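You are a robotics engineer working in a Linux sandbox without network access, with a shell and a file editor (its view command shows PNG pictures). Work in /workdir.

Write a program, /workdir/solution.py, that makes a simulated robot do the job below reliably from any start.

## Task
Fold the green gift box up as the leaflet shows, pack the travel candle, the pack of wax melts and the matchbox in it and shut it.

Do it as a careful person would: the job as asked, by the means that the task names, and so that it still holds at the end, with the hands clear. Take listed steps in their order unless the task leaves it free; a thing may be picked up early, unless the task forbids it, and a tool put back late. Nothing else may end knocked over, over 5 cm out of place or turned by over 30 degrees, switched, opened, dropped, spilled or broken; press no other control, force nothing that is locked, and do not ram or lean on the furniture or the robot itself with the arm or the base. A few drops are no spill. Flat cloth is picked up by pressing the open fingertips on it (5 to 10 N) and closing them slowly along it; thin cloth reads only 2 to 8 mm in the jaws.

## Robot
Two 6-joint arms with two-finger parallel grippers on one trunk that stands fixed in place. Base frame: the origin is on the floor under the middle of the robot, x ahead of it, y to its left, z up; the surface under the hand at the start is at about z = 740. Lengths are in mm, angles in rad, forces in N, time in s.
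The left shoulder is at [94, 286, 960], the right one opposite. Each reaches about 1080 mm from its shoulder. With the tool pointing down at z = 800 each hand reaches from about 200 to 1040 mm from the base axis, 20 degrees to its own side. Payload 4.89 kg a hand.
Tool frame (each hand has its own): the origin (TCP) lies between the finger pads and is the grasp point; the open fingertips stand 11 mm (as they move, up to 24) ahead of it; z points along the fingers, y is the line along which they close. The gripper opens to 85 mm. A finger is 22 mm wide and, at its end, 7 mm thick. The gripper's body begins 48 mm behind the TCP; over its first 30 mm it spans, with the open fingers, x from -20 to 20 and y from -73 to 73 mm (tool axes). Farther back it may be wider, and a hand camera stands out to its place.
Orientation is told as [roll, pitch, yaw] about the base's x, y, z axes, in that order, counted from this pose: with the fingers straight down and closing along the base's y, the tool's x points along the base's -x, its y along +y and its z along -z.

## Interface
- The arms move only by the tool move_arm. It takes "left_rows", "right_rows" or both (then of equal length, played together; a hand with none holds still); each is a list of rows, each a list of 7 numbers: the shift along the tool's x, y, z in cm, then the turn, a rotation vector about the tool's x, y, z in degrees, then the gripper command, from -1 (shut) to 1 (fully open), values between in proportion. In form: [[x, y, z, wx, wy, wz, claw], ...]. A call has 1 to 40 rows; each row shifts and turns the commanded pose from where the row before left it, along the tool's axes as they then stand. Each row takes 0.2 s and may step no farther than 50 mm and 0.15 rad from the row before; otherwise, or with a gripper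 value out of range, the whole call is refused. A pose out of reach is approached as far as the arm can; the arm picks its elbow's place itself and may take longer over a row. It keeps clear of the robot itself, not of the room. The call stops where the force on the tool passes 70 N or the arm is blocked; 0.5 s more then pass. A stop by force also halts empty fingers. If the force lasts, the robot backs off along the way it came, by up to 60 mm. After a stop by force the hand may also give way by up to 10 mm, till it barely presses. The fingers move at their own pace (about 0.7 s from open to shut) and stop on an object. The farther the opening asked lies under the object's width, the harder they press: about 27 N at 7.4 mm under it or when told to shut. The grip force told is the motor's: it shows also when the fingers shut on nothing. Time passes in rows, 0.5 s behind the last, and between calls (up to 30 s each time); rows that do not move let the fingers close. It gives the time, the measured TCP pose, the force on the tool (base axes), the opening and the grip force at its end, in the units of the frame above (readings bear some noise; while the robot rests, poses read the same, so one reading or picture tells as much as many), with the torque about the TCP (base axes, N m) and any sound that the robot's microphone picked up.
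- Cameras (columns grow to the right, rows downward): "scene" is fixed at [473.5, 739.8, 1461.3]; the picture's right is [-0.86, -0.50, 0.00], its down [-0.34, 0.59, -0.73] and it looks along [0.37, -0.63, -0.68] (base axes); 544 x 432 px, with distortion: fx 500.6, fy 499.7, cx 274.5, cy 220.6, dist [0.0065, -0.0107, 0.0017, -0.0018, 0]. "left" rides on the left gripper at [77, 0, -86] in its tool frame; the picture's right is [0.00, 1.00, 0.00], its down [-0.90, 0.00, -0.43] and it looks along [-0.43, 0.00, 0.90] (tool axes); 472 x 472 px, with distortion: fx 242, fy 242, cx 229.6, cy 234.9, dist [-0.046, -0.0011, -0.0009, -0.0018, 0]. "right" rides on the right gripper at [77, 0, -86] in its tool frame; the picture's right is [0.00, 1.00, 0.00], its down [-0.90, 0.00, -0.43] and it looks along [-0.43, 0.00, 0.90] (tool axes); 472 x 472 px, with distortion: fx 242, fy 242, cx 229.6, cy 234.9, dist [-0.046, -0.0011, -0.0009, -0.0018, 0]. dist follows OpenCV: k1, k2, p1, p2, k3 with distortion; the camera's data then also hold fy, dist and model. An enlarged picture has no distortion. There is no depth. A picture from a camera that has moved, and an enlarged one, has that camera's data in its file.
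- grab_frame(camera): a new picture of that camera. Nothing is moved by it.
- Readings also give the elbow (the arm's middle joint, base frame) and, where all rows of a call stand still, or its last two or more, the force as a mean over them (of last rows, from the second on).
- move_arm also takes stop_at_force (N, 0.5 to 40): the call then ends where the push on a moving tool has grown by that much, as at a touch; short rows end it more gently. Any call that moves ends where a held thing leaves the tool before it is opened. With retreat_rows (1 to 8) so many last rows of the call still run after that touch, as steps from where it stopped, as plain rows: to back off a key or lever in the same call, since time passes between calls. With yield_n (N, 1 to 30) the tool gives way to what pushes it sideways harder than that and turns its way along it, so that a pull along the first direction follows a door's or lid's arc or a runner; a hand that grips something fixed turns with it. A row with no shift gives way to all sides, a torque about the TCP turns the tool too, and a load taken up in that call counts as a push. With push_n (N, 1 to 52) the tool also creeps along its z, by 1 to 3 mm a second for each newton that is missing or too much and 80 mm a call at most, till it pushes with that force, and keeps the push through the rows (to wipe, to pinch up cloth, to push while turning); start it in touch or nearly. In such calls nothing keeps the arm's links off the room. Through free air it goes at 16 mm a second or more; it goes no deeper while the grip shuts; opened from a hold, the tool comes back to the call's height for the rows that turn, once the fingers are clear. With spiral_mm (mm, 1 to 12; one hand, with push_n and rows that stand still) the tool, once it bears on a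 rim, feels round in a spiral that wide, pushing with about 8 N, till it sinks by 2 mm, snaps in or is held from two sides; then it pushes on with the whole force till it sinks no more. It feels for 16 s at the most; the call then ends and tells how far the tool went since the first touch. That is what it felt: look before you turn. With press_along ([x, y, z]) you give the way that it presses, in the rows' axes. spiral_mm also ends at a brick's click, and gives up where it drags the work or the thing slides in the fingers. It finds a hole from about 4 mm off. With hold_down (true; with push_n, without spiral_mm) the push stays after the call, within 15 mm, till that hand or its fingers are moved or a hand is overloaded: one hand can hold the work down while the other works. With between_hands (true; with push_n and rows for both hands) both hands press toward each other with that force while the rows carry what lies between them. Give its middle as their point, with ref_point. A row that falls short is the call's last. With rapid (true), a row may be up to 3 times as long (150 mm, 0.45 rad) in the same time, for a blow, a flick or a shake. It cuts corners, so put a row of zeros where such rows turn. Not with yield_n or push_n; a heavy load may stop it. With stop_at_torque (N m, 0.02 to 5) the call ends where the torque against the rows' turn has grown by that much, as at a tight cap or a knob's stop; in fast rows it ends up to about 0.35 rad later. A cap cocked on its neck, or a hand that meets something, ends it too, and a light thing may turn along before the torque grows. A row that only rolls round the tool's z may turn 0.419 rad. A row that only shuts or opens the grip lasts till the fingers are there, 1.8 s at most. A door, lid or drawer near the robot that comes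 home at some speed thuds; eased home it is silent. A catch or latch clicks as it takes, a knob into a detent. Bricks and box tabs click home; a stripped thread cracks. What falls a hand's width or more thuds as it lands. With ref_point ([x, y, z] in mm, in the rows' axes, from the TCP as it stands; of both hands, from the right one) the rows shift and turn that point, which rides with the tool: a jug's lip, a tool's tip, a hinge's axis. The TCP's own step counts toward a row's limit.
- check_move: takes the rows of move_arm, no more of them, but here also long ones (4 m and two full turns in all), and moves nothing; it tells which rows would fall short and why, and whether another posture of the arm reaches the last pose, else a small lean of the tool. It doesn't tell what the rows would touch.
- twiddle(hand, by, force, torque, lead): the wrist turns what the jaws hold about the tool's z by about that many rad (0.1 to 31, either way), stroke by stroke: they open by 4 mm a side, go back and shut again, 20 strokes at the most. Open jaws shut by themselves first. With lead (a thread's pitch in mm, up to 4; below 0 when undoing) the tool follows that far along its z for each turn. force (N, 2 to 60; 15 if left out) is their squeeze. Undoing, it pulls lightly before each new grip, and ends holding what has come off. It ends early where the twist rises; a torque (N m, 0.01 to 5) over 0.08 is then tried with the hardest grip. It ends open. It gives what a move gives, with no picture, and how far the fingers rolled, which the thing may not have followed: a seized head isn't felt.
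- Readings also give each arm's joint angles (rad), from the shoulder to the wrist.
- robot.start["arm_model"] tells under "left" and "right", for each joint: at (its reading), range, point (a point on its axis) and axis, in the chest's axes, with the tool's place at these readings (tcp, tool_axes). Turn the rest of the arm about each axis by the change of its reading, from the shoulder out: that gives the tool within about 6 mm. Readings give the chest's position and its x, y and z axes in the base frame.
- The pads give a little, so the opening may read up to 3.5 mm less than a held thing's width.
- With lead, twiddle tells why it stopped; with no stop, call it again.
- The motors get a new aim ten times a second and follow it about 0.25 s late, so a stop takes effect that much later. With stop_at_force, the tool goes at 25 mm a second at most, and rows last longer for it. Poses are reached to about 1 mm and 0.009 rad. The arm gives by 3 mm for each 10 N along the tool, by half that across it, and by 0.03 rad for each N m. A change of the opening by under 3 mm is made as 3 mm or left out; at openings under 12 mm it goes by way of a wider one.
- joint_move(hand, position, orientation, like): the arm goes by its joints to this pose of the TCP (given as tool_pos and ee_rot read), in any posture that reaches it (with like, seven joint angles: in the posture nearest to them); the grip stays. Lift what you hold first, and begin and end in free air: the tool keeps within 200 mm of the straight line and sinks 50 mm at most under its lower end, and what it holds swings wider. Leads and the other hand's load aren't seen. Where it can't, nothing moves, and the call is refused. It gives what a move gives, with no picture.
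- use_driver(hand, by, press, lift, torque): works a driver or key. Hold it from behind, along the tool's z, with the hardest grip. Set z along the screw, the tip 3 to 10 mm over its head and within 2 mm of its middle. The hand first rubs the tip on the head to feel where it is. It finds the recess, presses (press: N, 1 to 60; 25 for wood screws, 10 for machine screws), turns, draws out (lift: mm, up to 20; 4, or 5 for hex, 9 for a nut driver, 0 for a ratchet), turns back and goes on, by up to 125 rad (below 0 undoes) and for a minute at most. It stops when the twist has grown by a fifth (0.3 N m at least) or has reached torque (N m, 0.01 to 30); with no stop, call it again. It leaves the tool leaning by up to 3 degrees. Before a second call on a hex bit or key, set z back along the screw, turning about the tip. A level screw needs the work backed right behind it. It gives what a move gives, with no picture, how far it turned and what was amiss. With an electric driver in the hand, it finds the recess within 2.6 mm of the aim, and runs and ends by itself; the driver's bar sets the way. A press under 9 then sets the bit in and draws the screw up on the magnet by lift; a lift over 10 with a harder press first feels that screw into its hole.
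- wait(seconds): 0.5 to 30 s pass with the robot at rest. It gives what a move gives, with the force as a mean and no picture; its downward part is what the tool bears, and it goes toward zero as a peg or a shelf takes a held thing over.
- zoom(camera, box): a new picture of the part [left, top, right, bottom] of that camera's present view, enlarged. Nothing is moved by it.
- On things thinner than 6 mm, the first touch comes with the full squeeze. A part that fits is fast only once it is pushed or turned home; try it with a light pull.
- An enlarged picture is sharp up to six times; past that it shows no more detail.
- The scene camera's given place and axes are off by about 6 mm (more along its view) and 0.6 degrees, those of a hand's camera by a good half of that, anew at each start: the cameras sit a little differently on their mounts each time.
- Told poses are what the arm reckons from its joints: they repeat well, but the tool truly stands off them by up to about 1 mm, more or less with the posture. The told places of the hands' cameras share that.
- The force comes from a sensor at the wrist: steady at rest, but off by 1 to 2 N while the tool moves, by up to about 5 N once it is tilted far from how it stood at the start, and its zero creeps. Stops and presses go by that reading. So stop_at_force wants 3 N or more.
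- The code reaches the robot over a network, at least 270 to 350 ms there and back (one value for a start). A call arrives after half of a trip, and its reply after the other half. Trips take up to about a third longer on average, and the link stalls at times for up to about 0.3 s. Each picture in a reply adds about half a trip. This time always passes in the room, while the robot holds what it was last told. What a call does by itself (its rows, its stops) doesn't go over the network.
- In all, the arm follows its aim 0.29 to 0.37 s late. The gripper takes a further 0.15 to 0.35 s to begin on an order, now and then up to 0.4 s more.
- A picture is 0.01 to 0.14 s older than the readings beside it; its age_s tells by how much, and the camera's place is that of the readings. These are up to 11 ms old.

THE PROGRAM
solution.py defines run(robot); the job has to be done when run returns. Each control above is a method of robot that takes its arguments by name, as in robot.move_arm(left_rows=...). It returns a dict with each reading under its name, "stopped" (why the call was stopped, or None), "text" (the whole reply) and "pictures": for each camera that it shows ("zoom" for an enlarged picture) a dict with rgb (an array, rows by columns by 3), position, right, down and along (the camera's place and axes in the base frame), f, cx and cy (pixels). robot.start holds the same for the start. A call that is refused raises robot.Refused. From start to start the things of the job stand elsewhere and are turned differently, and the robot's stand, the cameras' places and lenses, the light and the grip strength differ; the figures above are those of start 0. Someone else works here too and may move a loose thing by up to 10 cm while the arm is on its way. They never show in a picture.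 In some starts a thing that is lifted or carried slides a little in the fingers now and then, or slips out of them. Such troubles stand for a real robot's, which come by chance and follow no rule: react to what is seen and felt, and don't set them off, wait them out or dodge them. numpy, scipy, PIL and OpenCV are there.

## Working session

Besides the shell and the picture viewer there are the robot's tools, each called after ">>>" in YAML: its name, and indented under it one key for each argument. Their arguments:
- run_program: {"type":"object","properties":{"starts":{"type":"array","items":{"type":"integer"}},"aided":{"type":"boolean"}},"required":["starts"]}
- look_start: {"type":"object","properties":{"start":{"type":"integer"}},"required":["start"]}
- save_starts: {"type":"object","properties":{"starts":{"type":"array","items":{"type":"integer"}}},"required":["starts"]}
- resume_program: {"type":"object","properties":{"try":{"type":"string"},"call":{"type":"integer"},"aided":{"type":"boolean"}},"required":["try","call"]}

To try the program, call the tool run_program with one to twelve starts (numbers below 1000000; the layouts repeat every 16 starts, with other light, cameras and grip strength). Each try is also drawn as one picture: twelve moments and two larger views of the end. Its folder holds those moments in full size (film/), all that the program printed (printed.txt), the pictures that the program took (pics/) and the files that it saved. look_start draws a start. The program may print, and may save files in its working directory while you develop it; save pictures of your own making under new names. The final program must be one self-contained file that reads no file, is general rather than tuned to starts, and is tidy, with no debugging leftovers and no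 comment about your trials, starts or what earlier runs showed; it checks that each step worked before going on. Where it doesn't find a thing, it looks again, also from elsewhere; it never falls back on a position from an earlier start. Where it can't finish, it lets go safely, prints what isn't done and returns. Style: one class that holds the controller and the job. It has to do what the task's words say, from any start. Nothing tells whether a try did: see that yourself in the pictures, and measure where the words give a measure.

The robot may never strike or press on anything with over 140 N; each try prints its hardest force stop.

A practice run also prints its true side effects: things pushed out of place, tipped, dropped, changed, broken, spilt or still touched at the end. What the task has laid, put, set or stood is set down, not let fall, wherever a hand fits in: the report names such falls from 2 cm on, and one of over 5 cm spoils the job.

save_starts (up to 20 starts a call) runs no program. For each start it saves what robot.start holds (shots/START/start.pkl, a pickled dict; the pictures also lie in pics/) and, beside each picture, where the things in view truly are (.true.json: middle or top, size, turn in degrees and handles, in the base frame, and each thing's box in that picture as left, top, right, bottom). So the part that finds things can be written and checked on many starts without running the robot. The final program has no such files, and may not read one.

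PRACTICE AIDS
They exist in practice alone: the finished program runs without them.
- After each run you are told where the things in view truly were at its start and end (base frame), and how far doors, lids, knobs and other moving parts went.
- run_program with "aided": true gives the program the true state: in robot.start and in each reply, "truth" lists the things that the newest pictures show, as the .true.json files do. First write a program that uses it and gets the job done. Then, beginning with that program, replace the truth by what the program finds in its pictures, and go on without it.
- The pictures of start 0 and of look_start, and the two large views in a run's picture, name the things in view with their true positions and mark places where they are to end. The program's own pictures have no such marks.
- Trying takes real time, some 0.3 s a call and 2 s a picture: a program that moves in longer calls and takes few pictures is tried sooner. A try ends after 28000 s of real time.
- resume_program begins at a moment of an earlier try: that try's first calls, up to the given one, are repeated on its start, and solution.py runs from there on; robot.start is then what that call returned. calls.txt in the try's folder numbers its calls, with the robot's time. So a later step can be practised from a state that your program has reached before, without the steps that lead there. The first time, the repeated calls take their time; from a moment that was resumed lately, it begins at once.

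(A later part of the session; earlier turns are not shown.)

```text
truly, parts that move: green gift box front wall turns from 90 (shut) to 0 (open) degrees: 0 at the start, -16.1 to 141.9 on the way, 89.4 at the end; green gift box left front ear turns from 90 (shut) to 0 (open) degrees: -0 at the start, -4.7 to 156.3 on the way, 89.5 at the end; green gift box right inner wall turns from 90 (shut) to 0 (open) degrees: 0 at the start, 0 to 106.1 on the way, 91.3 at the end; green gift box right front ear turns from 90 (shut) to 0 (open) degrees: -0 at the start, -4.7 to 156 on the way, 89.8 at the end; green gift box right wall top turns from 90 (shut) to 0 (open) degrees: 0 at the start, 0 to 102.6 on the way, 89 at the end; green gift box left outer wall turns from 90 (shut) to 0 (open) degrees: -0 at the start, -1.1 to 90.1 on the way, 89.6 at the end; green gift box right outer wall turns from 90 (shut) to 0 (open) degrees: -0 at the start, -0.4 to 90.4 on the way, 89.6 at the end; green gift box left wall top turns from 90 (shut) to 0 (open) degrees: 0 at the start, 0 to 100.7 on the way, 88.9 at the end
The box is folded, packed and shut.

start 215: the program ran to its end; ended at 904 s after 321 calls; force stops 0; side effects: none; picture: runs/052_start215/film.png
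truly, at the start (base frame, mm): green gift box middle [780.0, 54.0, 741.0], turned -71.0 degrees; travel candle middle [743.0, 371.0, 753.0], turned 78.0 degrees; green gift box inside top [784.0, 56.0, 742.0], turned -71.0 degrees; pack of wax melts middle [989.0, -210.0, 749.0], turned -33.0 degrees; matchbox middle [722.0, -204.0, 748.0], turned -7.0 degrees; green gift box right front ear middle [738.0, -78.0, 741.0], turned to -0.0 degrees (shut 90.0, open 0.0); green gift box left inner wall middle [721.0, 230.0, 741.0], turned to 0.0 degrees (shut 90.0, open 0.0); green gift box left wall top middle [731.0, 200.0, 741.0], turned to 0.0 degrees (shut 90.0, open 0.0); green gift box left front ear middle [667.0, 135.0, 741.0], turned to -0.0 degrees (shut 90.0, open 0.0); green gift box right inner wall middle [839.0, -121.0, 741.0], turned to 0.0 degrees (shut 90.0, open 0.0); green gift box left outer wall middle [741.0, 169.0, 741.0], turned to -0.0 degrees (shut 90.0, open 0.0); green gift box right wall top middle [828.0, -91.0, 741.0], turned to 0.0 degrees (shut 90.0, open 0.0); green gift box right outer wall middle [818.0, -60.0, 741.0], turned to -0.0 degrees (shut 90.0, open 0.0); green gift box left back ear middle [822.0, 186.0, 741.0], turned to 0.0 degrees (shut 90.0, open 0.0); green gift box front wall middle [701.0, 28.0, 741.0], turned to 0.0 degrees (shut 90.0, open 0.0)
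truly, at the end (base frame, mm): green gift box middle [690.0, 45.0, 741.0], turned -89.0 degrees; travel candle middle [704.0, 2.0, 755.0], turned -50.0 degrees; green gift box inside top [694.0, 45.0, 742.0], turned -89.0 degrees; pack of wax melts middle [696.0, 95.0, 751.0], turned 1.0 degrees; matchbox middle [677.0, 54.0, 750.0], turned 0.0 degrees; green gift box right wall top middle [691.0, -43.0, 801.0], turned to 89.1 degrees (shut 90.0, open 0.0); green gift box right back ear middle [721.0, -43.0, 769.0], turned to 89.8 degrees (shut 90.0, open 0.0); green gift box right outer wall middle [691.0, -46.0, 771.0], turned to 89.6 degrees (shut 90.0, open 0.0); green gift box right lid wing middle [691.0, -37.0, 777.0], turned to 90.6 degrees (shut 90.0, open 0.0); green gift box right inner wall middle [691.0, -41.0, 772.0], turned to 91.2 degrees (shut 90.0, open 0.0); green gift box right front ear middle [661.0, -44.0, 770.0], turned to 89.7 degrees (shut 90.0, open 0.0); green gift box lid middle [690.0, 45.0, 799.0], turned to 91.0 degrees (shut 90.0, open 0.0); green gift box back wall middle [743.0, 46.0, 771.0], turned to 91.1 degrees (shut 90.0, open 0.0); green gift box left wall top middle [689.0, 134.0, 801.0], turned to 88.5 degrees (shut 90.0, open 0.0); green gift box left front ear middle [659.0, 134.0, 770.0], turned to 89.5 degrees (shut 90.0, open 0.0); green gift box tuck flap middle [638.0, 45.0, 770.0], turned to 88.6 degrees (shut 90.0, open 0.0)
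truly, parts that move: green gift box right front ear turns from 90 (shut) to 0 (open) degrees: -0 at the start, -4.6 to 156.2 on the way, 89.7 at the end; green gift box left inner wall turns from 90 (shut) to 0 (open) degrees: 0 at the start, 0 to 105 on the way, 91.7 at the end; green gift box left wall top turns from 90 (shut) to 0 (open) degrees: 0 at the start, 0 to 97.9 on the way, 88.5 at the end; green gift box left front ear turns from 90 (shut) to 0 (open) degrees: -0 at the start, -4.6 to 155.7 on the way, 89.5 at the end; green gift box right inner wall turns from 90 (shut) to 0 (open) degrees: 0 at the start, 0 to 95.3 on the way, 91.2 at the end; green gift box left outer wall turns from 90 (shut) to 0 (open) degrees: -0 at the start, -0.9 to 90.8 on the way, 89.6 at the end; green gift box right wall top turns from 90 (shut) to 0 (open) degrees: 0 at the start, 0 to 102.4 on the way, 89.1 at the end; green gift box right outer wall turns from 90 (shut) to 0 (open) degrees: -0 at the start, -0 to 90.6 on the way, 89.6 at the end
The box is folded, packed and shut.

start 216: the program ran to its end; ended at 1025 s after 340 calls; force stops 0; side effects: none; picture: runs/052_start216/film.png
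truly, at the start (base frame, mm): green gift box middle [754.0, 198.0, 741.0], turned -150.0 degrees; travel candle middle [1022.0, 209.0, 753.0], turned -24.0 degrees; green gift box inside top [756.0, 195.0, 742.0], turned -150.0 degrees; pack of wax melts middle [800.0, -167.0, 749.0], turned -13.0 degrees; matchbox middle [623.0, -9.0, 748.0], turned 17.0 degrees; green gift box front wall middle [712.0, 270.0, 741.0], turned to 0.0 degrees (shut 90.0, open 0.0); green gift box left front ear middle [809.0, 325.0, 741.0], turned to -0.0 degrees (shut 90.0, open 0.0); green gift box right front ear middle [616.0, 213.0, 741.0], turned to -0.0 degrees (shut 90.0, open 0.0); green gift box right lid wing middle [747.0, 1.0, 741.0], turned to 0.0 degrees (shut 90.0, open 0.0); green gift box right inner wall middle [594.0, 105.0, 741.0], turned to 0.0 degrees (shut 90.0, open 0.0); green gift box left outer wall middle [858.0, 259.0, 741.0], turned to -0.0 degrees (shut 90.0, open 0.0); green gift box right back ear middle [698.0, 71.0, 741.0], turned to 0.0 degrees (shut 90.0, open 0.0); green gift box right outer wall middle [649.0, 138.0, 741.0], turned to -0.0 degrees (shut 90.0, open 0.0); green gift box left wall top middle [886.0, 275.0, 741.0], turned to 0.0 degrees (shut 90.0, open 0.0); green gift box right wall top middle [621.0, 121.0, 741.0], turned to 0.0 degrees (shut 90.0, open 0.0); green gift box left inner wall middle [914.0, 291.0, 741.0], turned to 0.0 degrees (shut 90.0, open 0.0)
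truly, at the end (base frame, mm): green gift box middle [676.0, 116.0, 741.0], turned -105.0 degrees; travel candle middle [678.0, 69.0, 755.0], turned -45.0 degrees; green gift box inside top [680.0, 115.0, 742.0], turned -105.0 degrees; matchbox middle [666.0, 126.0, 750.0], turned -16.0 degrees; green gift box left wall top middle [699.0, 202.0, 801.0], turned to 89.1 degrees (shut 90.0, open 0.0); green gift box left lid wing middle [697.0, 195.0, 777.0], turned to 91.4 degrees (shut 90.0, open 0.0); green gift box left outer wall middle [699.0, 204.0, 771.0], turned to 89.6 degrees (shut 90.0, open 0.0); green gift box left inner wall middle [698.0, 199.0, 772.0], turned to 90.9 degrees (shut 90.0, open 0.0); green gift box left back ear middle [727.0, 194.0, 769.0], turned to 89.5 degrees (shut 90.0, open 0.0); green gift box left front ear middle [669.0, 209.0, 770.0], turned to 89.5 degrees (shut 90.0, open 0.0); green gift box lid middle [676.0, 116.0, 799.0], turned to 91.1 degrees (shut 90.0, open 0.0); green gift box back wall middle [728.0, 102.0, 771.0], turned to 91.0 degrees (shut 90.0, open 0.0); green gift box right wall top middle [654.0, 30.0, 801.0], turned to 89.2 degrees (shut 90.0, open 0.0); green gift box tuck flap middle [626.0, 129.0, 770.0], turned to 88.5 degrees (shut 90.0, open 0.0); green gift box front wall middle [624.0, 129.0, 771.0], turned to 89.4 degrees (shut 90.0, open 0.0); green gift box right front ear middle [625.0, 38.0, 770.0], turned to 89.5 degrees (shut 90.0, open 0.0)
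truly, parts that move: green gift box front wall turns from 90 (shut) to 0 (open) degrees: 0 at the start, -16.2 to 140.4 on the way, 89.4 at the end; green gift box left front ear turns from 90 (shut) to 0 (open) degrees: -0 at the start, -3.2 to 155.6 on the way, 89.5 at the end; green gift box right front ear turns from 90 (shut) to 0 (open) degrees: -0 at the start, -3.2 to 155.4 on the way, 89.5 at the end; green gift box right lid wing turns from 90 (shut) to 0 (open) degrees: 0 at the start, -1.5 to 153.4 on the way, 90.7 at the end; green gift box right inner wall turns from 90 (shut) to 0 (open) degrees: 0 at the start, 0 to 95.9 on the way, 91.1 at the end; green gift box left outer wall turns from 90 (shut) to 0 (open) degrees: -0 at the start, -1.2 to 90.7 on the way, 89.6 at the end; green gift box right back ear turns from 90 (shut) to 0 (open) degrees: 0 at the start, -0.1 to 162.5 on the way, 89.6 at the end; green gift box right outer wall turns from 90 (shut) to 0 (open) degrees: -0 at the start, -0.4 to 90.5 on the way, 89.6 at the end
The box is folded, packed and shut.

start 217: the program ran to its end; ended at 962 s after 338 calls; force stops 0; side effects: none; picture: runs/052_start217/film.png
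truly, at the start (base frame, mm): green gift box middle [833.0, 138.0, 741.0], turned 55.0 degrees; travel candle middle [919.0, 521.0, 753.0], turned 122.0 degrees; green gift box inside top [830.0, 140.0, 742.0], turned 55.0 degrees; pack of wax melts middle [837.0, -109.0, 749.0], turned 22.0 degrees; matchbox middle [932.0, -132.0, 748.0], turned 69.0 degrees; green gift box right lid wing middle [756.0, 320.0, 741.0], turned to 0.0 degrees (shut 90.0, open 0.0); green gift box tuck flap middle [632.0, 278.0, 741.0], turned to -0.0 degrees (shut 90.0, open 0.0); green gift box lid middle [697.0, 233.0, 741.0], turned to -0.0 degrees (shut 90.0, open 0.0); green gift box right back ear middle [830.0, 277.0, 741.0], turned to 0.0 degrees (shut 90.0, open 0.0); green gift box back wall middle [764.0, 186.0, 741.0], turned to -0.0 degrees (shut 90.0, open 0.0); green gift box left lid wing middle [636.0, 148.0, 741.0], turned to 0.0 degrees (shut 90.0, open 0.0); green gift box left inner wall middle [727.0, -14.0, 741.0], turned to 0.0 degrees (shut 90.0, open 0.0); green gift box right outer wall middle [902.0, 237.0, 741.0], turned to -0.0 degrees (shut 90.0, open 0.0); green gift box right wall top middle [921.0, 264.0, 741.0], turned to 0.0 degrees (shut 90.0, open 0.0); green gift box left back ear middle [702.0, 93.0, 741.0], turned to 0.0 degrees (shut 90.0, open 0.0); green gift box left wall top middle [745.0, 12.0, 741.0], turned to 0.0 degrees (shut 90.0, open 0.0)
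truly, at the end (base frame, mm): green gift box middle [741.0, 122.0, 741.0], turned -89.0 degrees; travel candle middle [756.0, 76.0, 755.0], turned 84.0 degrees; green gift box inside top [745.0, 122.0, 742.0], turned -89.0 degrees; pack of wax melts middle [745.0, 174.0, 751.0], turned -1.0 degrees; matchbox middle [727.0, 128.0, 750.0], turned 1.0 degrees; green gift box right wall top middle [742.0, 33.0, 801.0], turned to 89.4 degrees (shut 90.0, open 0.0); green gift box right front ear middle [712.0, 33.0, 770.0], turned to 89.5 degrees (shut 90.0, open 0.0); green gift box right outer wall middle [742.0, 31.0, 771.0], turned to 89.6 degrees (shut 90.0, open 0.0); green gift box right lid wing middle [742.0, 40.0, 777.0], turned to 90.7 degrees (shut 90.0, open 0.0); green gift box right inner wall middle [742.0, 35.0, 772.0], turned to 90.9 degrees (shut 90.0, open 0.0); green gift box right back ear middle [772.0, 34.0, 769.0], turned to 89.5 degrees (shut 90.0, open 0.0); green gift box lid middle [741.0, 122.0, 799.0], turned to 91.0 degrees (shut 90.0, open 0.0); green gift box front wall middle [687.0, 121.0, 771.0], turned to 89.4 degrees (shut 90.0, open 0.0); green gift box tuck flap middle [689.0, 121.0, 770.0], turned to 88.5 degrees (shut 90.0, open 0.0); green gift box back wall middle [794.0, 123.0, 771.0], turned to 91.0 degrees (shut 90.0, open 0.0); green gift box left wall top middle [740.0, 211.0, 801.0], turned to 87.9 degrees (shut 90.0, open 0.0)
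truly, parts that move: green gift box right lid wing turns from 90 (shut) to 0 (open) degrees: 0 at the start, 0 to 154.1 on the way, 90.7 at the end; green gift box tuck flap turns from 90 (shut) to 0 (open) degrees: -0 at the start, -0.1 to 120.2 on the way, 88.5 at the end; green gift box lid turns from 90 (shut) to 0 (open) degrees: -0 at the start, -16.4 to 91.1 on the way, 91 at the end; green gift box right back ear turns from 90 (shut) to 0 (open) degrees: 0 at the start, 0 to 161.1 on the way, 89.5 at the end; green gift box back wall turns from 90 (shut) to 0 (open) degrees: -0 at the start, -1 to 137.8 on the way, 91 at the end; green gift box left lid wing turns from 90 (shut) to 0 (open) degrees: 0 at the start, -0.4 to 156.3 on the way, 92.6 at the end; green gift box left inner wall turns from 90 (shut) to 0 (open) degrees: 0 at the start, 0 to 95.3 on the way, 92.2 at the end; green gift box right outer wall turns from 90 (shut) to 0 (open) degrees: -0 at the start, -0.6 to 90.4 on the way, 89.6 at the end
The box is folded, packed and shut.

start 218: the program ran to its end; ended at 918 s after 329 calls; force stops 0; side effects: none; picture: runs/052_start218/film.png
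truly, at the start (base frame, mm): green gift box middle [728.0, 94.0, 741.0], turned -67.0 degrees; travel candle middle [904.0, 563.0, 753.0], turned 62.0 degrees; green gift box inside top [732.0, 96.0, 742.0], turned -67.0 degrees; pack of wax melts middle [756.0, -161.0, 749.0], turned 41.0 degrees; matchbox middle [641.0, -277.0, 748.0], turned 120.0 degrees; green gift box left inner wall middle [656.0, 265.0, 741.0], turned to 0.0 degrees (shut 90.0, open 0.0); green gift box left wall top middle [669.0, 236.0, 741.0], turned to 0.0 degrees (shut 90.0, open 0.0); green gift box left outer wall middle [681.0, 206.0, 741.0], turned to -0.0 degrees (shut 90.0, open 0.0); green gift box right inner wall middle [800.0, -76.0, 741.0], turned to 0.0 degrees (shut 90.0, open 0.0); green gift box right front ear middle [697.0, -41.0, 741.0], turned to -0.0 degrees (shut 90.0, open 0.0); green gift box left back ear middle [760.0, 229.0, 741.0], turned to 0.0 degrees (shut 90.0, open 0.0); green gift box right wall top middle [788.0, -47.0, 741.0], turned to 0.0 degrees (shut 90.0, open 0.0); green gift box left front ear middle [609.0, 166.0, 741.0], turned to -0.0 degrees (shut 90.0, open 0.0); green gift box right outer wall middle [776.0, -17.0, 741.0], turned to -0.0 degrees (shut 90.0, open 0.0); green gift box left lid wing middle [841.0, 256.0, 741.0], turned to 0.0 degrees (shut 90.0, open 0.0); green gift box back wall middle [805.0, 127.0, 741.0], turned to -0.0 degrees (shut 90.0, open 0.0)
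truly, at the end (base frame, mm): green gift box middle [693.0, 90.0, 741.0], turned -85.0 degrees; green gift box inside top [697.0, 90.0, 742.0], turned -85.0 degrees; pack of wax melts middle [692.0, 140.0, 751.0], turned 5.0 degrees; green gift box right wall top middle [700.0, 1.0, 801.0], turned to 89.3 degrees (shut 90.0, open 0.0); green gift box right outer wall middle [701.0, -1.0, 771.0], turned to 89.6 degrees (shut 90.0, open 0.0); green gift box right lid wing middle [699.0, 8.0, 777.0], turned to 90.9 degrees (shut 90.0, open 0.0); green gift box right back ear middle [730.0, 4.0, 769.0], turned to 89.9 degrees (shut 90.0, open 0.0); green gift box right inner wall middle [700.0, 4.0, 772.0], turned to 91.0 degrees (shut 90.0, open 0.0); green gift box right front ear middle [670.0, -1.0, 770.0], turned to 89.9 degrees (shut 90.0, open 0.0); green gift box lid middle [693.0, 90.0, 799.0], turned to 91.1 degrees (shut 90.0, open 0.0); green gift box back wall middle [746.0, 94.0, 771.0], turned to 91.0 degrees (shut 90.0, open 0.0); green gift box left wall top middle [685.0, 178.0, 801.0], turned to 88.4 degrees (shut 90.0, open 0.0); green gift box tuck flap middle [641.0, 85.0, 770.0], turned to 88.5 degrees (shut 90.0, open 0.0); green gift box front wall middle [639.0, 85.0, 771.0], turned to 89.4 degrees (shut 90.0, open 0.0); green gift box left outer wall middle [685.0, 180.0, 771.0], turned to 89.6 degrees (shut 90.0, open 0.0); green gift box left front ear middle [655.0, 175.0, 770.0], turned to 89.5 degrees (shut 90.0, open 0.0)
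truly, parts that move: green gift box left inner wall turns from 90 (shut) to 0 (open) degrees: 0 at the start, 0 to 106.3 on the way, 91.7 at the end; green gift box left wall top turns from 90 (shut) to 0 (open) degrees: 0 at the start, 0 to 99.8 on the way, 88.4 at the end; green gift box left outer wall turns from 90 (shut) to 0 (open) degrees: -0 at the start, -0.4 to 90.5 on the way, 89.6 at the end; green gift box right inner wall turns from 90 (shut) to 0 (open) degrees: 0 at the start, 0 to 94.8 on the way, 91 at the end; green gift box right front ear turns from 90 (shut) to 0 (open) degrees: -0 at the start, -4.4 to 156.4 on the way, 89.9 at the end; green gift box left back ear turns from 90 (shut) to 0 (open) degrees: 0 at the start, 0 to 163.4 on the way, 89.5 at the end; green gift box right wall top turns from 90 (shut) to 0 (open) degrees: 0 at the start, 0 to 102.9 on the way, 89.3 at the end; green gift box left front ear turns from 90 (shut) to 0 (open) degrees: -0 at the start, -4.4 to 154.9 on the way, 89.5 at the end
The box is folded, packed and shut.

start 219: the program ran to its end; ended at 971 s after 327 calls; force stops 0; side effects: none; picture: runs/052_start219/film.png
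truly, at the start (base frame, mm): green gift box middle [748.0, 208.0, 741.0], turned -73.0 degrees; travel candle middle [841.0, 484.0, 753.0], turned 104.0 degrees; green gift box inside top [751.0, 209.0, 742.0], turned -73.0 degrees; pack of wax melts middle [722.0, -182.0, 749.0], turned -71.0 degrees; matchbox middle [910.0, -59.0, 748.0], turned -24.0 degrees; green gift box left front ear middle [636.0, 290.0, 741.0], turned to -0.0 degrees (shut 90.0, open 0.0); green gift box left inner wall middle [692.0, 384.0, 741.0], turned to 0.0 degrees (shut 90.0, open 0.0); green gift box left wall top middle [702.0, 354.0, 741.0], turned to 0.0 degrees (shut 90.0, open 0.0); green gift box left outer wall middle [711.0, 323.0, 741.0], turned to -0.0 degrees (shut 90.0, open 0.0); green gift box right front ear middle [703.0, 76.0, 741.0], turned to -0.0 degrees (shut 90.0, open 0.0); green gift box front wall middle [668.0, 183.0, 741.0], turned to 0.0 degrees (shut 90.0, open 0.0); green gift box left back ear middle [792.0, 339.0, 741.0], turned to 0.0 degrees (shut 90.0, open 0.0); green gift box right inner wall middle [803.0, 31.0, 741.0], turned to 0.0 degrees (shut 90.0, open 0.0); green gift box right wall top middle [794.0, 62.0, 741.0], turned to 0.0 degrees (shut 90.0, open 0.0); green gift box right outer wall middle [784.0, 92.0, 741.0], turned to -0.0 degrees (shut 90.0, open 0.0)
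truly, at the end (base frame, mm): green gift box middle [695.0, 209.0, 741.0], turned -91.0 degrees; travel candle middle [708.0, 165.0, 755.0], turned 94.0 degrees; green gift box inside top [699.0, 209.0, 742.0], turned -91.0 degrees; pack of wax melts middle [702.0, 264.0, 751.0], turned -5.0 degrees; matchbox middle [681.0, 216.0, 750.0], turned 0.0 degrees; green gift box right wall top middle [694.0, 121.0, 801.0], turned to 88.6 degrees (shut 90.0, open 0.0); green gift box right outer wall middle [694.0, 118.0, 771.0], turned to 89.6 degrees (shut 90.0, open 0.0); green gift box right lid wing middle [694.0, 127.0, 777.0], turned to 91.0 degrees (shut 90.0, open 0.0); green gift box right inner wall middle [694.0, 123.0, 772.0], turned to 91.7 degrees (shut 90.0, open 0.0); green gift box right front ear middle [664.0, 121.0, 770.0], turned to 89.9 degrees (shut 90.0, open 0.0); green gift box lid middle [695.0, 209.0, 799.0], turned to 91.0 degrees (shut 90.0, open 0.0); green gift box left wall top middle [696.0, 298.0, 801.0], turned to 88.6 degrees (shut 90.0, open 0.0); green gift box back wall middle [748.0, 209.0, 771.0], turned to 91.0 degrees (shut 90.0, open 0.0); green gift box left outer wall middle [696.0, 300.0, 771.0], turned to 89.6 degrees (shut 90.0, open 0.0); green gift box left back ear middle [725.0, 298.0, 769.0], turned to 89.5 degrees (shut 90.0, open 0.0); green gift box left inner wall middle [696.0, 296.0, 772.0], turned to 91.4 degrees (shut 90.0, open 0.0)
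truly, parts that move: green gift box left front ear turns from 90 (shut) to 0 (open) degrees: -0 at the start, -4 to 156.8 on the way, 89.5 at the end; green gift box left inner wall turns from 90 (shut) to 0 (open) degrees: 0 at the start, 0 to 99.4 on the way, 91.4 at the end; green gift box left wall top turns from 90 (shut) to 0 (open) degrees: 0 at the start, 0 to 94.5 on the way, 88.6 at the end; green gift box left outer wall turns from 90 (shut) to 0 (open) degrees: -0 at the start, -0.6 to 90.7 on the way, 89.6 at the end; green gift box right front ear turns from 90 (shut) to 0 (open) degrees: -0 at the start, -4 to 154.4 on the way, 89.9 at the end; green gift box front wall turns from 90 (shut) to 0 (open) degrees: 0 at the start, -16.3 to 141.2 on the way, 89.4 at the end; green gift box left back ear turns from 90 (shut) to 0 (open) degrees: 0 at the start, 0 to 162.6 on the way, 89.5 at the end; green gift box right inner wall turns from 90 (shut) to 0 (open) degrees: 0 at the start, 0 to 106 on the way, 91.7 at the end
The box is folded, packed and shut.

start 220: the program ran to its end; ended at 997 s after 350 calls; force stops 0; side effects: none; picture: runs/052_start220/film.png
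truly, at the start (base frame, mm): green gift box middle [721.0, 20.0, 741.0], turned -88.0 degrees; travel candle middle [937.0, 387.0, 753.0], turned 25.0 degrees; green gift box inside top [725.0, 21.0, 742.0], turned -88.0 degrees; pack of wax melts middle [914.0, -263.0, 749.0], turned -16.0 degrees; matchbox middle [844.0, -174.0, 748.0], turned 133.0 degrees; green gift box right front ear middle [643.0, -94.0, 741.0], turned to -0.0 degrees (shut 90.0, open 0.0); green gift box left front ear middle [635.0, 130.0, 741.0], turned to -0.0 degrees (shut 90.0, open 0.0); green gift box right inner wall middle [727.0, -165.0, 741.0], turned to 0.0 degrees (shut 90.0, open 0.0); green gift box right wall top middle [726.0, -133.0, 741.0], turned to 0.0 degrees (shut 90.0, open 0.0); green gift box right outer wall middle [725.0, -100.0, 741.0], turned to -0.0 degrees (shut 90.0, open 0.0); green gift box front wall middle [638.0, 18.0, 741.0], turned to 0.0 degrees (shut 90.0, open 0.0); green gift box left wall top middle [716.0, 174.0, 741.0], turned to 0.0 degrees (shut 90.0, open 0.0); green gift box left inner wall middle [715.0, 205.0, 741.0], turned to 0.0 degrees (shut 90.0, open 0.0); green gift box left outer wall middle [717.0, 141.0, 741.0], turned to -0.0 degrees (shut 90.0, open 0.0); green gift box right back ear middle [806.0, -89.0, 741.0], turned to 0.0 degrees (shut 90.0, open 0.0); green gift box left back ear middle [799.0, 135.0, 741.0], turned to 0.0 degrees (shut 90.0, open 0.0)
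truly, at the end (base frame, mm): green gift box middle [687.0, 41.0, 741.0], turned -90.0 degrees; travel candle middle [703.0, -4.0, 755.0], turned 24.0 degrees; green gift box inside top [691.0, 41.0, 742.0], turned -90.0 degrees; pack of wax melts middle [695.0, 97.0, 751.0], turned -7.0 degrees; matchbox middle [675.0, 49.0, 750.0], turned 180.0 degrees; green gift box right wall top middle [688.0, -48.0, 801.0], turned to 89.0 degrees (shut 90.0, open 0.0); green gift box right outer wall middle [688.0, -50.0, 771.0], turned to 89.6 degrees (shut 90.0, open 0.0); green gift box right lid wing middle [687.0, -41.0, 777.0], turned to 91.4 degrees (shut 90.0, open 0.0); green gift box right inner wall middle [688.0, -45.0, 772.0], turned to 91.3 degrees (shut 90.0, open 0.0); green gift box right front ear middle [657.0, -48.0, 770.0], turned to 89.8 degrees (shut 90.0, open 0.0); green gift box lid middle [687.0, 41.0, 799.0], turned to 91.0 degrees (shut 90.0, open 0.0); green gift box back wall middle [740.0, 41.0, 771.0], turned to 91.0 degrees (shut 90.0, open 0.0); green gift box left wall top middle [687.0, 130.0, 801.0], turned to 88.9 degrees (shut 90.0, open 0.0); green gift box tuck flap middle [636.0, 41.0, 770.0], turned to 88.6 degrees (shut 90.0, open 0.0); green gift box front wall middle [634.0, 41.0, 771.0], turned to 89.4 degrees (shut 90.0, open 0.0); green gift box left front ear middle [657.0, 129.0, 770.0], turned to 89.5 degrees (shut 90.0, open 0.0)
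truly, parts that move: green gift box right front ear turns from 90 (shut) to 0 (open) degrees: -0 at the start, -4.8 to 156 on the way, 89.8 at the end; green gift box left front ear turns from 90 (shut) to 0 (open) degrees: -0 at the start, -4.8 to 155.1 on the way, 89.5 at the end; green gift box right inner wall turns from 90 (shut) to 0 (open) degrees: 0 at the start, 0 to 102.9 on the way, 91.3 at the end; green gift box right wall top turns from 90 (shut) to 0 (open) degrees: 0 at the start, 0 to 102.8 on the way, 89 at the end; green gift box right outer wall turns from 90 (shut) to 0 (open) degrees: -0 at the start, -0.5 to 90.4 on the way, 89.6 at the end; green gift box front wall turns from 90 (shut) to 0 (open) degrees: 0 at the start, -16.1 to 142 on the way, 89.4 at the end; green gift box left wall top turns from 90 (shut) to 0 (open) degrees: 0 at the start, 0 to 101.1 on the way, 88.9 at the end; green gift box left inner wall turns from 90 (shut) to 0 (open) degrees: 0 at the start, 0 to 101.4 on the way, 91.2 at the end
The box is folded, packed and shut.

start 221: the program ran to its end; ended at 1008 s after 349 calls; force stops 0; side effects: none; picture: runs/052_start221/film.png
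truly, at the start (base frame, mm): green gift box middle [639.0, -489.0, 741.0], turned -83.0 degrees; travel candle middle [901.0, -233.0, 753.0], turned 76.0 degrees; green gift box inside top [643.0, -489.0, 742.0], turned -83.0 degrees; pack of wax melts middle [407.0, -792.0, 749.0], turned -95.0 degrees; matchbox middle [459.0, -533.0, 748.0], turned 36.0 degrees; green gift box right front ear middle [570.0, -610.0, 741.0], turned to -0.0 degrees (shut 90.0, open 0.0); green gift box front wall middle [556.0, -499.0, 741.0], turned to 0.0 degrees (shut 90.0, open 0.0); green gift box right outer wall middle [653.0, -610.0, 741.0], turned to -0.0 degrees (shut 90.0, open 0.0); green gift box right wall top middle [657.0, -642.0, 741.0], turned to 0.0 degrees (shut 90.0, open 0.0); green gift box right inner wall middle [660.0, -673.0, 741.0], turned to 0.0 degrees (shut 90.0, open 0.0); green gift box left front ear middle [544.0, -388.0, 741.0], turned to -0.0 degrees (shut 90.0, open 0.0); green gift box right back ear middle [733.0, -591.0, 741.0], turned to 0.0 degrees (shut 90.0, open 0.0); green gift box back wall middle [722.0, -480.0, 741.0], turned to -0.0 degrees (shut 90.0, open 0.0); green gift box left outer wall middle [625.0, -369.0, 741.0], turned to -0.0 degrees (shut 90.0, open 0.0); green gift box left wall top middle [621.0, -337.0, 741.0], turned to 0.0 degrees (shut 90.0, open 0.0); green gift box left inner wall middle [617.0, -306.0, 741.0], turned to 0.0 degrees (shut 90.0, open 0.0)
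truly, at the end (base frame, mm): green gift box middle [577.0, -384.0, 741.0], turned -101.0 degrees; travel candle middle [586.0, -431.0, 755.0], turned 70.0 degrees; green gift box inside top [581.0, -385.0, 742.0], turned -101.0 degrees; green gift box left wall top middle [593.0, -297.0, 801.0], turned to 88.8 degrees (shut 90.0, open 0.0); green gift box left outer wall middle [593.0, -294.0, 771.0], turned to 89.6 degrees (shut 90.0, open 0.0); green gift box left lid wing middle [591.0, -303.0, 777.0], turned to 90.0 degrees (shut 90.0, open 0.0); green gift box left front ear middle [563.0, -291.0, 770.0], turned to 89.7 degrees (shut 90.0, open 0.0); green gift box left inner wall middle [592.0, -299.0, 772.0], turned to 91.5 degrees (shut 90.0, open 0.0); green gift box left back ear middle [622.0, -302.0, 769.0], turned to 89.7 degrees (shut 90.0, open 0.0); green gift box lid middle [577.0, -384.0, 799.0], turned to 91.1 degrees (shut 90.0, open 0.0); green gift box front wall middle [524.0, -374.0, 771.0], turned to 89.3 degrees (shut 90.0, open 0.0); green gift box right wall top middle [560.0, -471.0, 801.0], turned to 88.8 degrees (shut 90.0, open 0.0); green gift box back wall middle [629.0, -394.0, 771.0], turned to 91.1 degrees (shut 90.0, open 0.0); green gift box right outer wall middle [560.0, -473.0, 771.0], turned to 89.6 degrees (shut 90.0, open 0.0); green gift box right inner wall middle [561.0, -469.0, 772.0], turned to 91.3 degrees (shut 90.0, open 0.0); green gift box right lid wing middle [561.0, -465.0, 777.0], turned to 90.9 degrees (shut 90.0, open 0.0)
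truly, parts that move: green gift box right front ear turns from 90 (shut) to 0 (open) degrees: -0 at the start, -4.3 to 155.8 on the way, 89.5 at the end; green gift box front wall turns from 90 (shut) to 0 (open) degrees: 0 at the start, -16.6 to 141.6 on the way, 89.3 at the end; green gift box right outer wall turns from 90 (shut) to 0 (open) degrees: -0 at the start, -0.5 to 90.6 on the way, 89.6 at the end; green gift box right wall top turns from 90 (shut) to 0 (open) degrees: 0 at the start, 0 to 102.5 on the way, 88.8 at the end; green gift box right inner wall turns from 90 (shut) to 0 (open) degrees: 0 at the start, 0 to 103.6 on the way, 91.3 at the end; green gift box left front ear turns from 90 (shut) to 0 (open) degrees: -0 at the start, -4.3 to 156.7 on the way, 89.7 at the end; green gift box right back ear turns from 90 (shut) to 0 (open) degrees: 0 at the start, -0.1 to 164.1 on the way, 89.5 at the end; green gift box back wall turns from 90 (shut) to 0 (open) degrees: -0 at the start, -0.3 to 138.2 on the way, 91.1 at the end
The box is folded, packed and shut.

start 222: the program ran to its end; ended at 1005 s after 360 calls; force stops 0; side effects: none; picture: runs/052_start222/film.png
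truly, at the start (base frame, mm): green gift box middle [760.0, -353.0, 741.0], turned -86.0 degrees; travel candle middle [986.0, -86.0, 753.0], turned -27.0 degrees; green gift box inside top [764.0, -353.0, 742.0], turned -86.0 degrees; pack of wax melts middle [638.0, -646.0, 749.0], turned -127.0 degrees; matchbox middle [565.0, -361.0, 748.0], turned 120.0 degrees; green gift box left inner wall middle [747.0, -168.0, 741.0], turned to 0.0 degrees (shut 90.0, open 0.0); green gift box left wall top middle [749.0, -200.0, 741.0], turned to 0.0 degrees (shut 90.0, open 0.0); green gift box right front ear middle [686.0, -470.0, 741.0], turned to -0.0 degrees (shut 90.0, open 0.0); green gift box left front ear middle [670.0, -247.0, 741.0], turned to -0.0 degrees (shut 90.0, open 0.0); green gift box front wall middle [677.0, -359.0, 741.0], turned to 0.0 degrees (shut 90.0, open 0.0); green gift box left outer wall middle [751.0, -232.0, 741.0], turned to -0.0 degrees (shut 90.0, open 0.0); green gift box left back ear middle [833.0, -236.0, 741.0], turned to 0.0 degrees (shut 90.0, open 0.0); green gift box right outer wall middle [768.0, -474.0, 741.0], turned to -0.0 degrees (shut 90.0, open 0.0); green gift box right wall top middle [770.0, -506.0, 741.0], turned to 0.0 degrees (shut 90.0, open 0.0); green gift box right inner wall middle [773.0, -538.0, 741.0], turned to 0.0 degrees (shut 90.0, open 0.0)
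truly, at the end (base frame, mm): green gift box middle [565.0, -390.0, 741.0], turned -100.0 degrees; travel candle middle [571.0, -436.0, 755.0], turned -40.0 degrees; matchbox middle [552.0, -380.0, 750.0], turned 169.0 degrees; green gift box left wall top middle [581.0, -303.0, 801.0], turned to 88.3 degrees (shut 90.0, open 0.0); green gift box left outer wall middle [581.0, -301.0, 771.0], turned to 89.6 degrees (shut 90.0, open 0.0); green gift box left lid wing middle [579.0, -309.0, 777.0], turned to 90.1 degrees (shut 90.0, open 0.0); green gift box left inner wall middle [580.0, -305.0, 772.0], turned to 92.0 degrees (shut 90.0, open 0.0); green gift box left front ear middle [551.0, -298.0, 770.0], turned to 89.8 degrees (shut 90.0, open 0.0); green gift box left back ear middle [610.0, -309.0, 769.0], turned to 90.0 degrees (shut 90.0, open 0.0); green gift box lid middle [565.0, -390.0, 799.0], turned to 91.0 degrees (shut 90.0, open 0.0); green gift box front wall middle [512.0, -381.0, 771.0], turned to 89.3 degrees (shut 90.0, open 0.0); green gift box right wall top middle [548.0, -478.0, 801.0], turned to 89.7 degrees (shut 90.0, open 0.0); green gift box back wall middle [617.0, -400.0, 771.0], turned to 91.1 degrees (shut 90.0, open 0.0); green gift box right outer wall middle [548.0, -480.0, 771.0], turned to 89.6 degrees (shut 90.0, open 0.0); green gift box right lid wing middle [549.0, -472.0, 777.0], turned to 89.0 degrees (shut 90.0, open 0.0); green gift box right inner wall middle [549.0, -475.0, 772.0], turned to 90.4 degrees (shut 90.0, open 0.0)
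truly, parts that move: green gift box left inner wall turns from 90 (shut) to 0 (open) degrees: 0 at the start, 0 to 105.1 on the way, 92 at the end; green gift box left wall top turns from 90 (shut) to 0 (open) degrees: 0 at the start, 0 to 99.8 on the way, 88.3 at the end; green gift box right front ear turns from 90 (shut) to 0 (open) degrees: -0 at the start, -4.4 to 155.7 on the way, 89.5 at the end; green gift box left front ear turns from 90 (shut) to 0 (open) degrees: -0 at the start, -4.4 to 155 on the way, 89.8 at the end; green gift box front wall turns from 90 (shut) to 0 (open) degrees: 0 at the start, -16.3 to 141.6 on the way, 89.3 at the end; green gift box left outer wall turns from 90 (shut) to 0 (open) degrees: -0 at the start, -0 to 90.6 on the way, 89.6 at the end; green gift box left back ear turns from 90 (shut) to 0 (open) degrees: 0 at the start, 0 to 162.5 on the way, 90 at the end; green gift box right outer wall turns from 90 (shut) to 0 (open) degrees: -0 at the start, -0.5 to 90.5 on the way, 89.6 at the end
The box is folded, packed and shut.

start 223: the program ran to its end; ended at 901 s after 313 calls; force stops 0; side effects: none; picture: runs/052_start223/film.png
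truly, at the start (base frame, mm): green gift box middle [755.0, 193.0, 741.0], turned -33.0 degrees; travel candle middle [685.0, 551.0, 753.0], turned 175.0 degrees; green gift box inside top [758.0, 196.0, 742.0], turned -33.0 degrees; pack of wax melts middle [877.0, -54.0, 749.0], turned -110.0 degrees; matchbox middle [779.0, -209.0, 748.0], turned -56.0 degrees; green gift box left inner wall middle [600.0, 293.0, 741.0], turned to -0.0 degrees (shut 90.0, open 0.0); green gift box left wall top middle [626.0, 276.0, 741.0], turned to -0.0 degrees (shut 90.0, open 0.0); green gift box left outer wall middle [654.0, 258.0, 741.0], turned to -0.0 degrees (shut 90.0, open 0.0); green gift box left back ear middle [706.0, 322.0, 741.0], turned to 0.0 degrees (shut 90.0, open 0.0); green gift box front wall middle [711.0, 123.0, 741.0], turned to 0.0 degrees (shut 90.0, open 0.0); green gift box left front ear middle [617.0, 184.0, 741.0], turned to -0.0 degrees (shut 90.0, open 0.0); green gift box left lid wing middle [757.0, 390.0, 741.0], turned to 0.0 degrees (shut 90.0, open 0.0); green gift box right front ear middle [805.0, 64.0, 741.0], turned to -0.0 degrees (shut 90.0, open 0.0)
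truly, at the end (base frame, mm): green gift box middle [695.0, 187.0, 741.0], turned -90.0 degrees; travel candle middle [709.0, 143.0, 755.0], turned 137.0 degrees; green gift box inside top [699.0, 187.0, 742.0], turned -90.0 degrees; pack of wax melts middle [700.0, 240.0, 751.0], turned -179.0 degrees; matchbox middle [686.0, 197.0, 750.0], turned 0.0 degrees; green gift box right wall top middle [694.0, 99.0, 801.0], turned to 89.1 degrees (shut 90.0, open 0.0); green gift box right front ear middle [664.0, 99.0, 770.0], turned to 89.9 degrees (shut 90.0, open 0.0); green gift box right outer wall middle [694.0, 96.0, 771.0], turned to 89.6 degrees (shut 90.0, open 0.0); green gift box right lid wing middle [694.0, 106.0, 777.0], turned to 92.0 degrees (shut 90.0, open 0.0); green gift box right back ear middle [724.0, 99.0, 769.0], turned to 90.0 degrees (shut 90.0, open 0.0); green gift box lid middle [695.0, 187.0, 799.0], turned to 91.0 degrees (shut 90.0, open 0.0); green gift box front wall middle [641.0, 188.0, 771.0], turned to 89.3 degrees (shut 90.0, open 0.0); green gift box tuck flap middle [643.0, 188.0, 770.0], turned to 88.6 degrees (shut 90.0, open 0.0); green gift box back wall middle [748.0, 187.0, 771.0], turned to 91.1 degrees (shut 90.0, open 0.0); green gift box left wall top middle [695.0, 276.0, 801.0], turned to 88.9 degrees (shut 90.0, open 0.0); green gift box left outer wall middle [695.0, 278.0, 771.0], turned to 89.6 degrees (shut 90.0, open 0.0)
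truly, parts that move: green gift box left inner wall turns from 90 (shut) to 0 (open) degrees: -0 at the start, -0 to 106.8 on the way, 91.3 at the end; green gift box left wall top turns from 90 (shut) to 0 (open) degrees: -0 at the start, -0 to 101.7 on the way, 88.9 at the end; green gift box left outer wall turns from 90 (shut) to 0 (open) degrees: -0 at the start, -0 to 90.5 on the way, 89.6 at the end; green gift box left back ear turns from 90 (shut) to 0 (open) degrees: 0 at the start, 0 to 161.3 on the way, 89.5 at the end; green gift box front wall turns from 90 (shut) to 0 (open) degrees: 0 at the start, -16.2 to 141.4 on the way, 89.3 at the end; green gift box left front ear turns from 90 (shut) to 0 (open) degrees: -0 at the start, -4.2 to 155.4 on the way, 89.5 at the end; green gift box left lid wing turns from 90 (shut) to 0 (open) degrees: 0 at the start, 0 to 155.2 on the way, 91.9 at the end; green gift box right front ear turns from 90 (shut) to 0 (open) degrees: -0 at the start, -4.2 to 155.4 on the way, 89.9 at the end
The box is folded, packed and shut.
```

```bash
cd /workdir && cp job.py good_052.py && cat endsheet.py && python3 endsheet.py 052
```

```text
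import sys,glob,os
from PIL import Image, ImageDraw
run=sys.argv[1]
dirs=sorted(glob.glob(f'runs/{run}_start*'))
S=250
im=Image.new('RGB',(S*6,S*((len(dirs)+1)//2)))
for i,d in enumerate(dirs):
    z=sorted(glob.glob(d+'/pics/*_zoom.png'),key=lambda p:int(os.path.basename(p).split('_')[0]))
    for k,idx in enumerate((-8,-6,-2)):
        p=Image.open(z[idx]).convert('RGB').resize((S,S))
        p=p.point(lambda v:int(255*(v/255)**0.7))
        ImageDraw.Draw(p).text((3,3),d.split('start')[1]+' '+os.path.basename(z[idx])[:3],fill=(255,255,0))
        im.paste(p,(S*(3*(i%2)+k),S*(i//2)))
im.save('/tmp/a.png')
```

View /tmp/a.png

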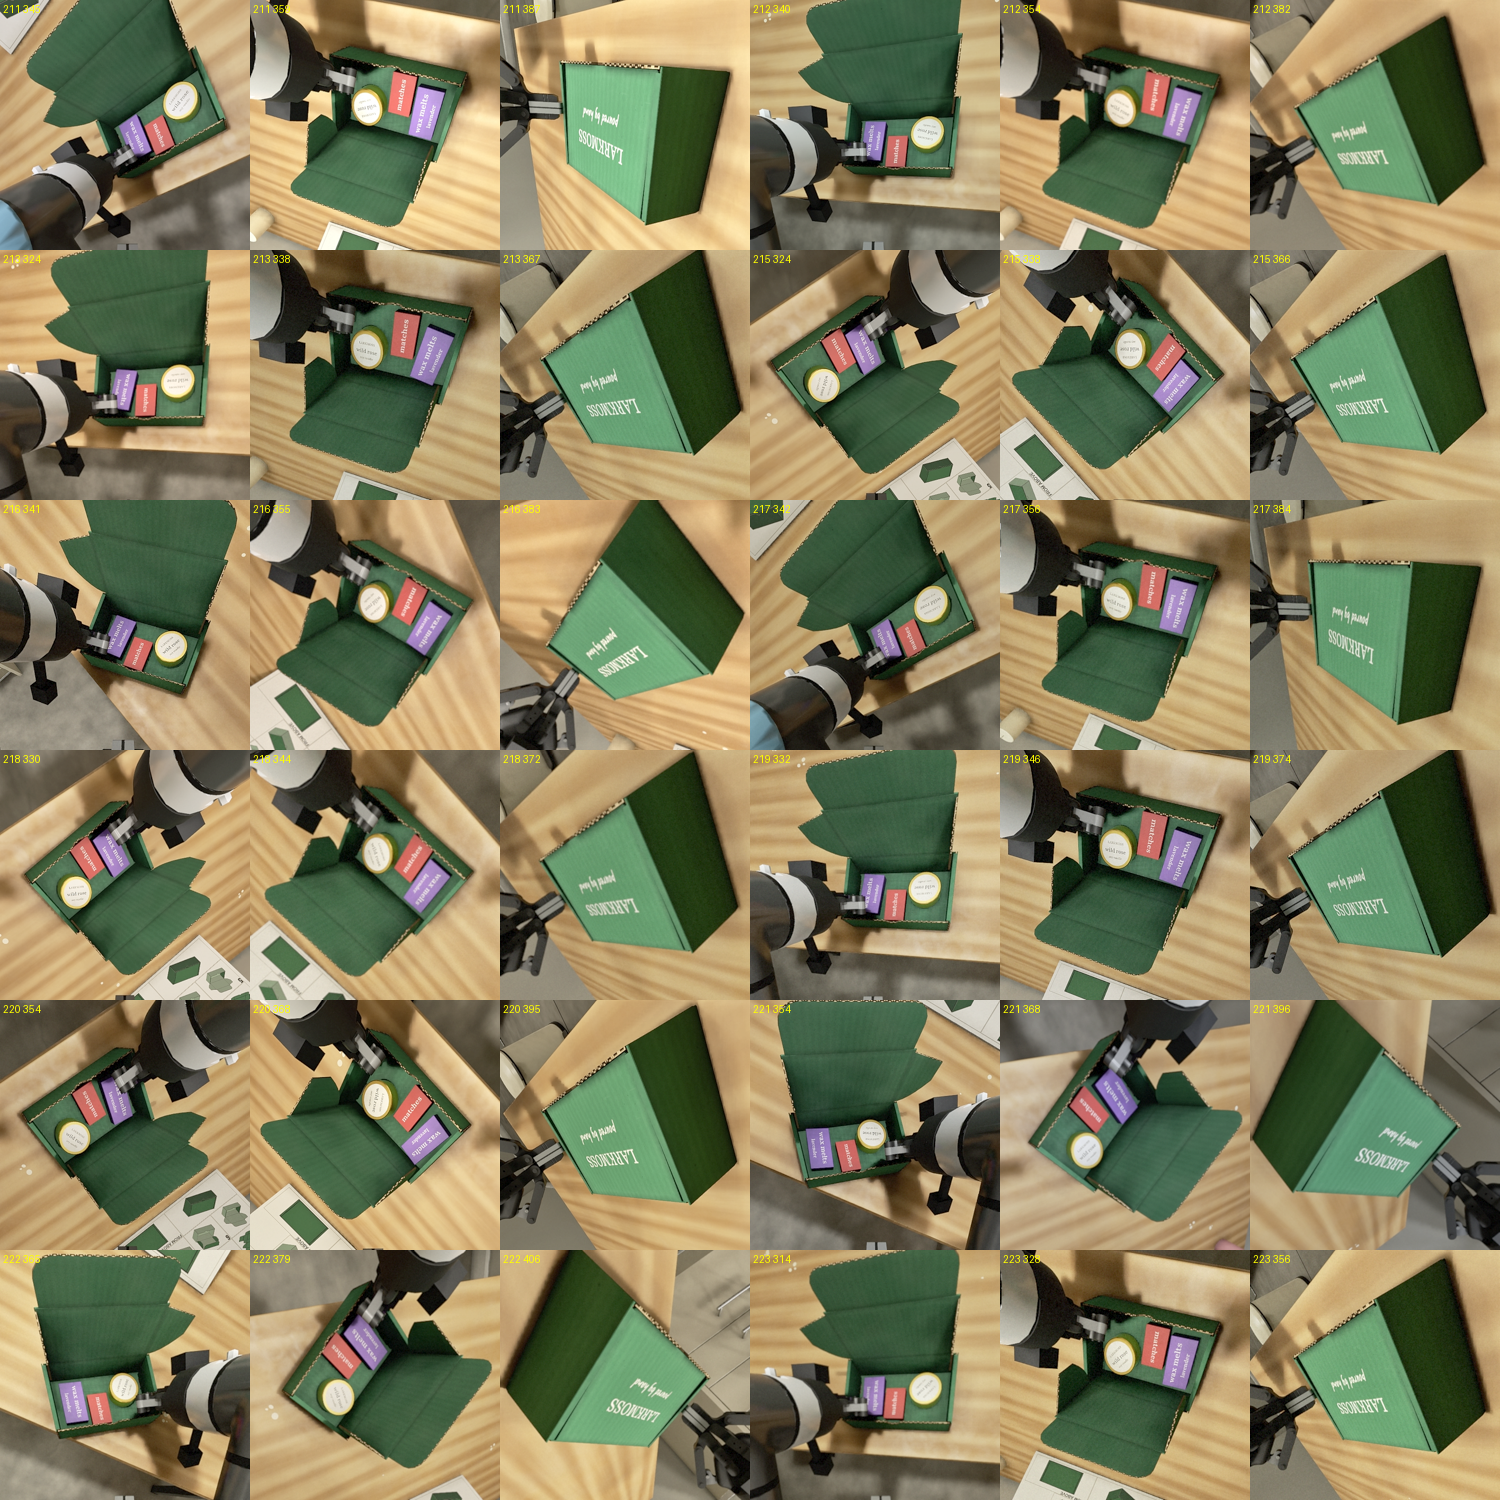

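View /workdir/runs/052_start222/film.png

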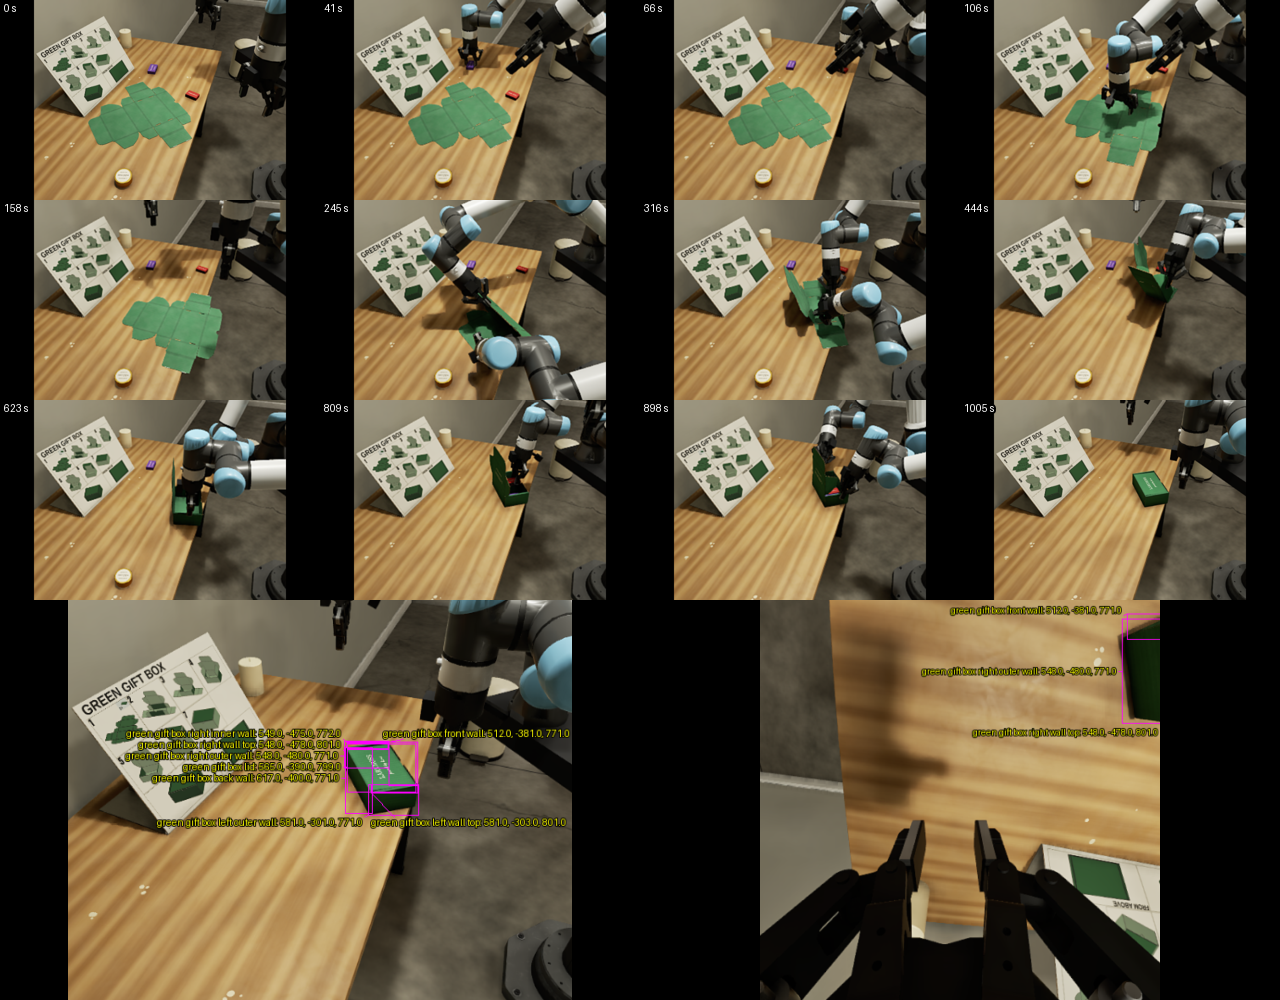

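```bash
cd /workdir && ls runs/052_start222 && head -12 runs/052_start222/calls.txt | cut -c1-260 && for d in runs/052_start*; do echo $d $(grep -c -i "left the tool" $d/calls.txt) $(grep -c -i "thud" $d/calls.txt); done; cat scan.py | head -30
```

```text
calls.txt
film
film.png
pics
printed.txt
solution.py
1 3.2 s move_arm
2 3.5 s zoom
3 6.8 s move_arm
4 7.1 s zoom
5 7.6 s grab_frame
6 11.8 s move_arm
7 12.1 s zoom
8 22.4 s grab_frame
9 26.3 s move_arm
10 26.7 s zoom
11 28.6 s move_arm
12 30.8 s move_arm
runs/052_start211 0 0
runs/052_start212 0 0
runs/052_start213 0 0
runs/052_start215 0 0
runs/052_start216 0 0
runs/052_start217 0 0
runs/052_start218 0 0
runs/052_start219 0 0
runs/052_start220 0 0
runs/052_start221 0 0
runs/052_start222 0 0
runs/052_start223 0 0
import re,sys,glob,numpy as np
# moves of things / box in calls where no hand should have touched them
for f in sorted(sum((glob.glob(f'/workdir/runs/{p}*/log.txt') for p in sys.argv[1:]),[])):
    last={}; out=[]
    for l in open(f):
        m=re.match(r'\[(\d+)\] (\S+)',l)
        if not m: continue
        for n,v in re.findall(r'(?<!pillar )\b(candle|melts|matchbox|box)@([-\d,]+)',l):
            v=np.array(v.split(','),float); who=m.group(2)
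            if n in last:
                d=np.linalg.norm(v[:2]-last[n][:2])
                own = (n=='box' and re.match(r'press<drag|slide_to|raise_walls|raise_side_wall',who)) or (n!='box' and (v[2]>757 or last[n][2]>757 or who.startswith('pack<')))
                if d>6 and not own: out.append(f"[{m.group(1)}] {who} {n} {d:.0f}mm")
            last[n]=v
    if out: print(f.split('/')[-2],' | '.join(out))
```

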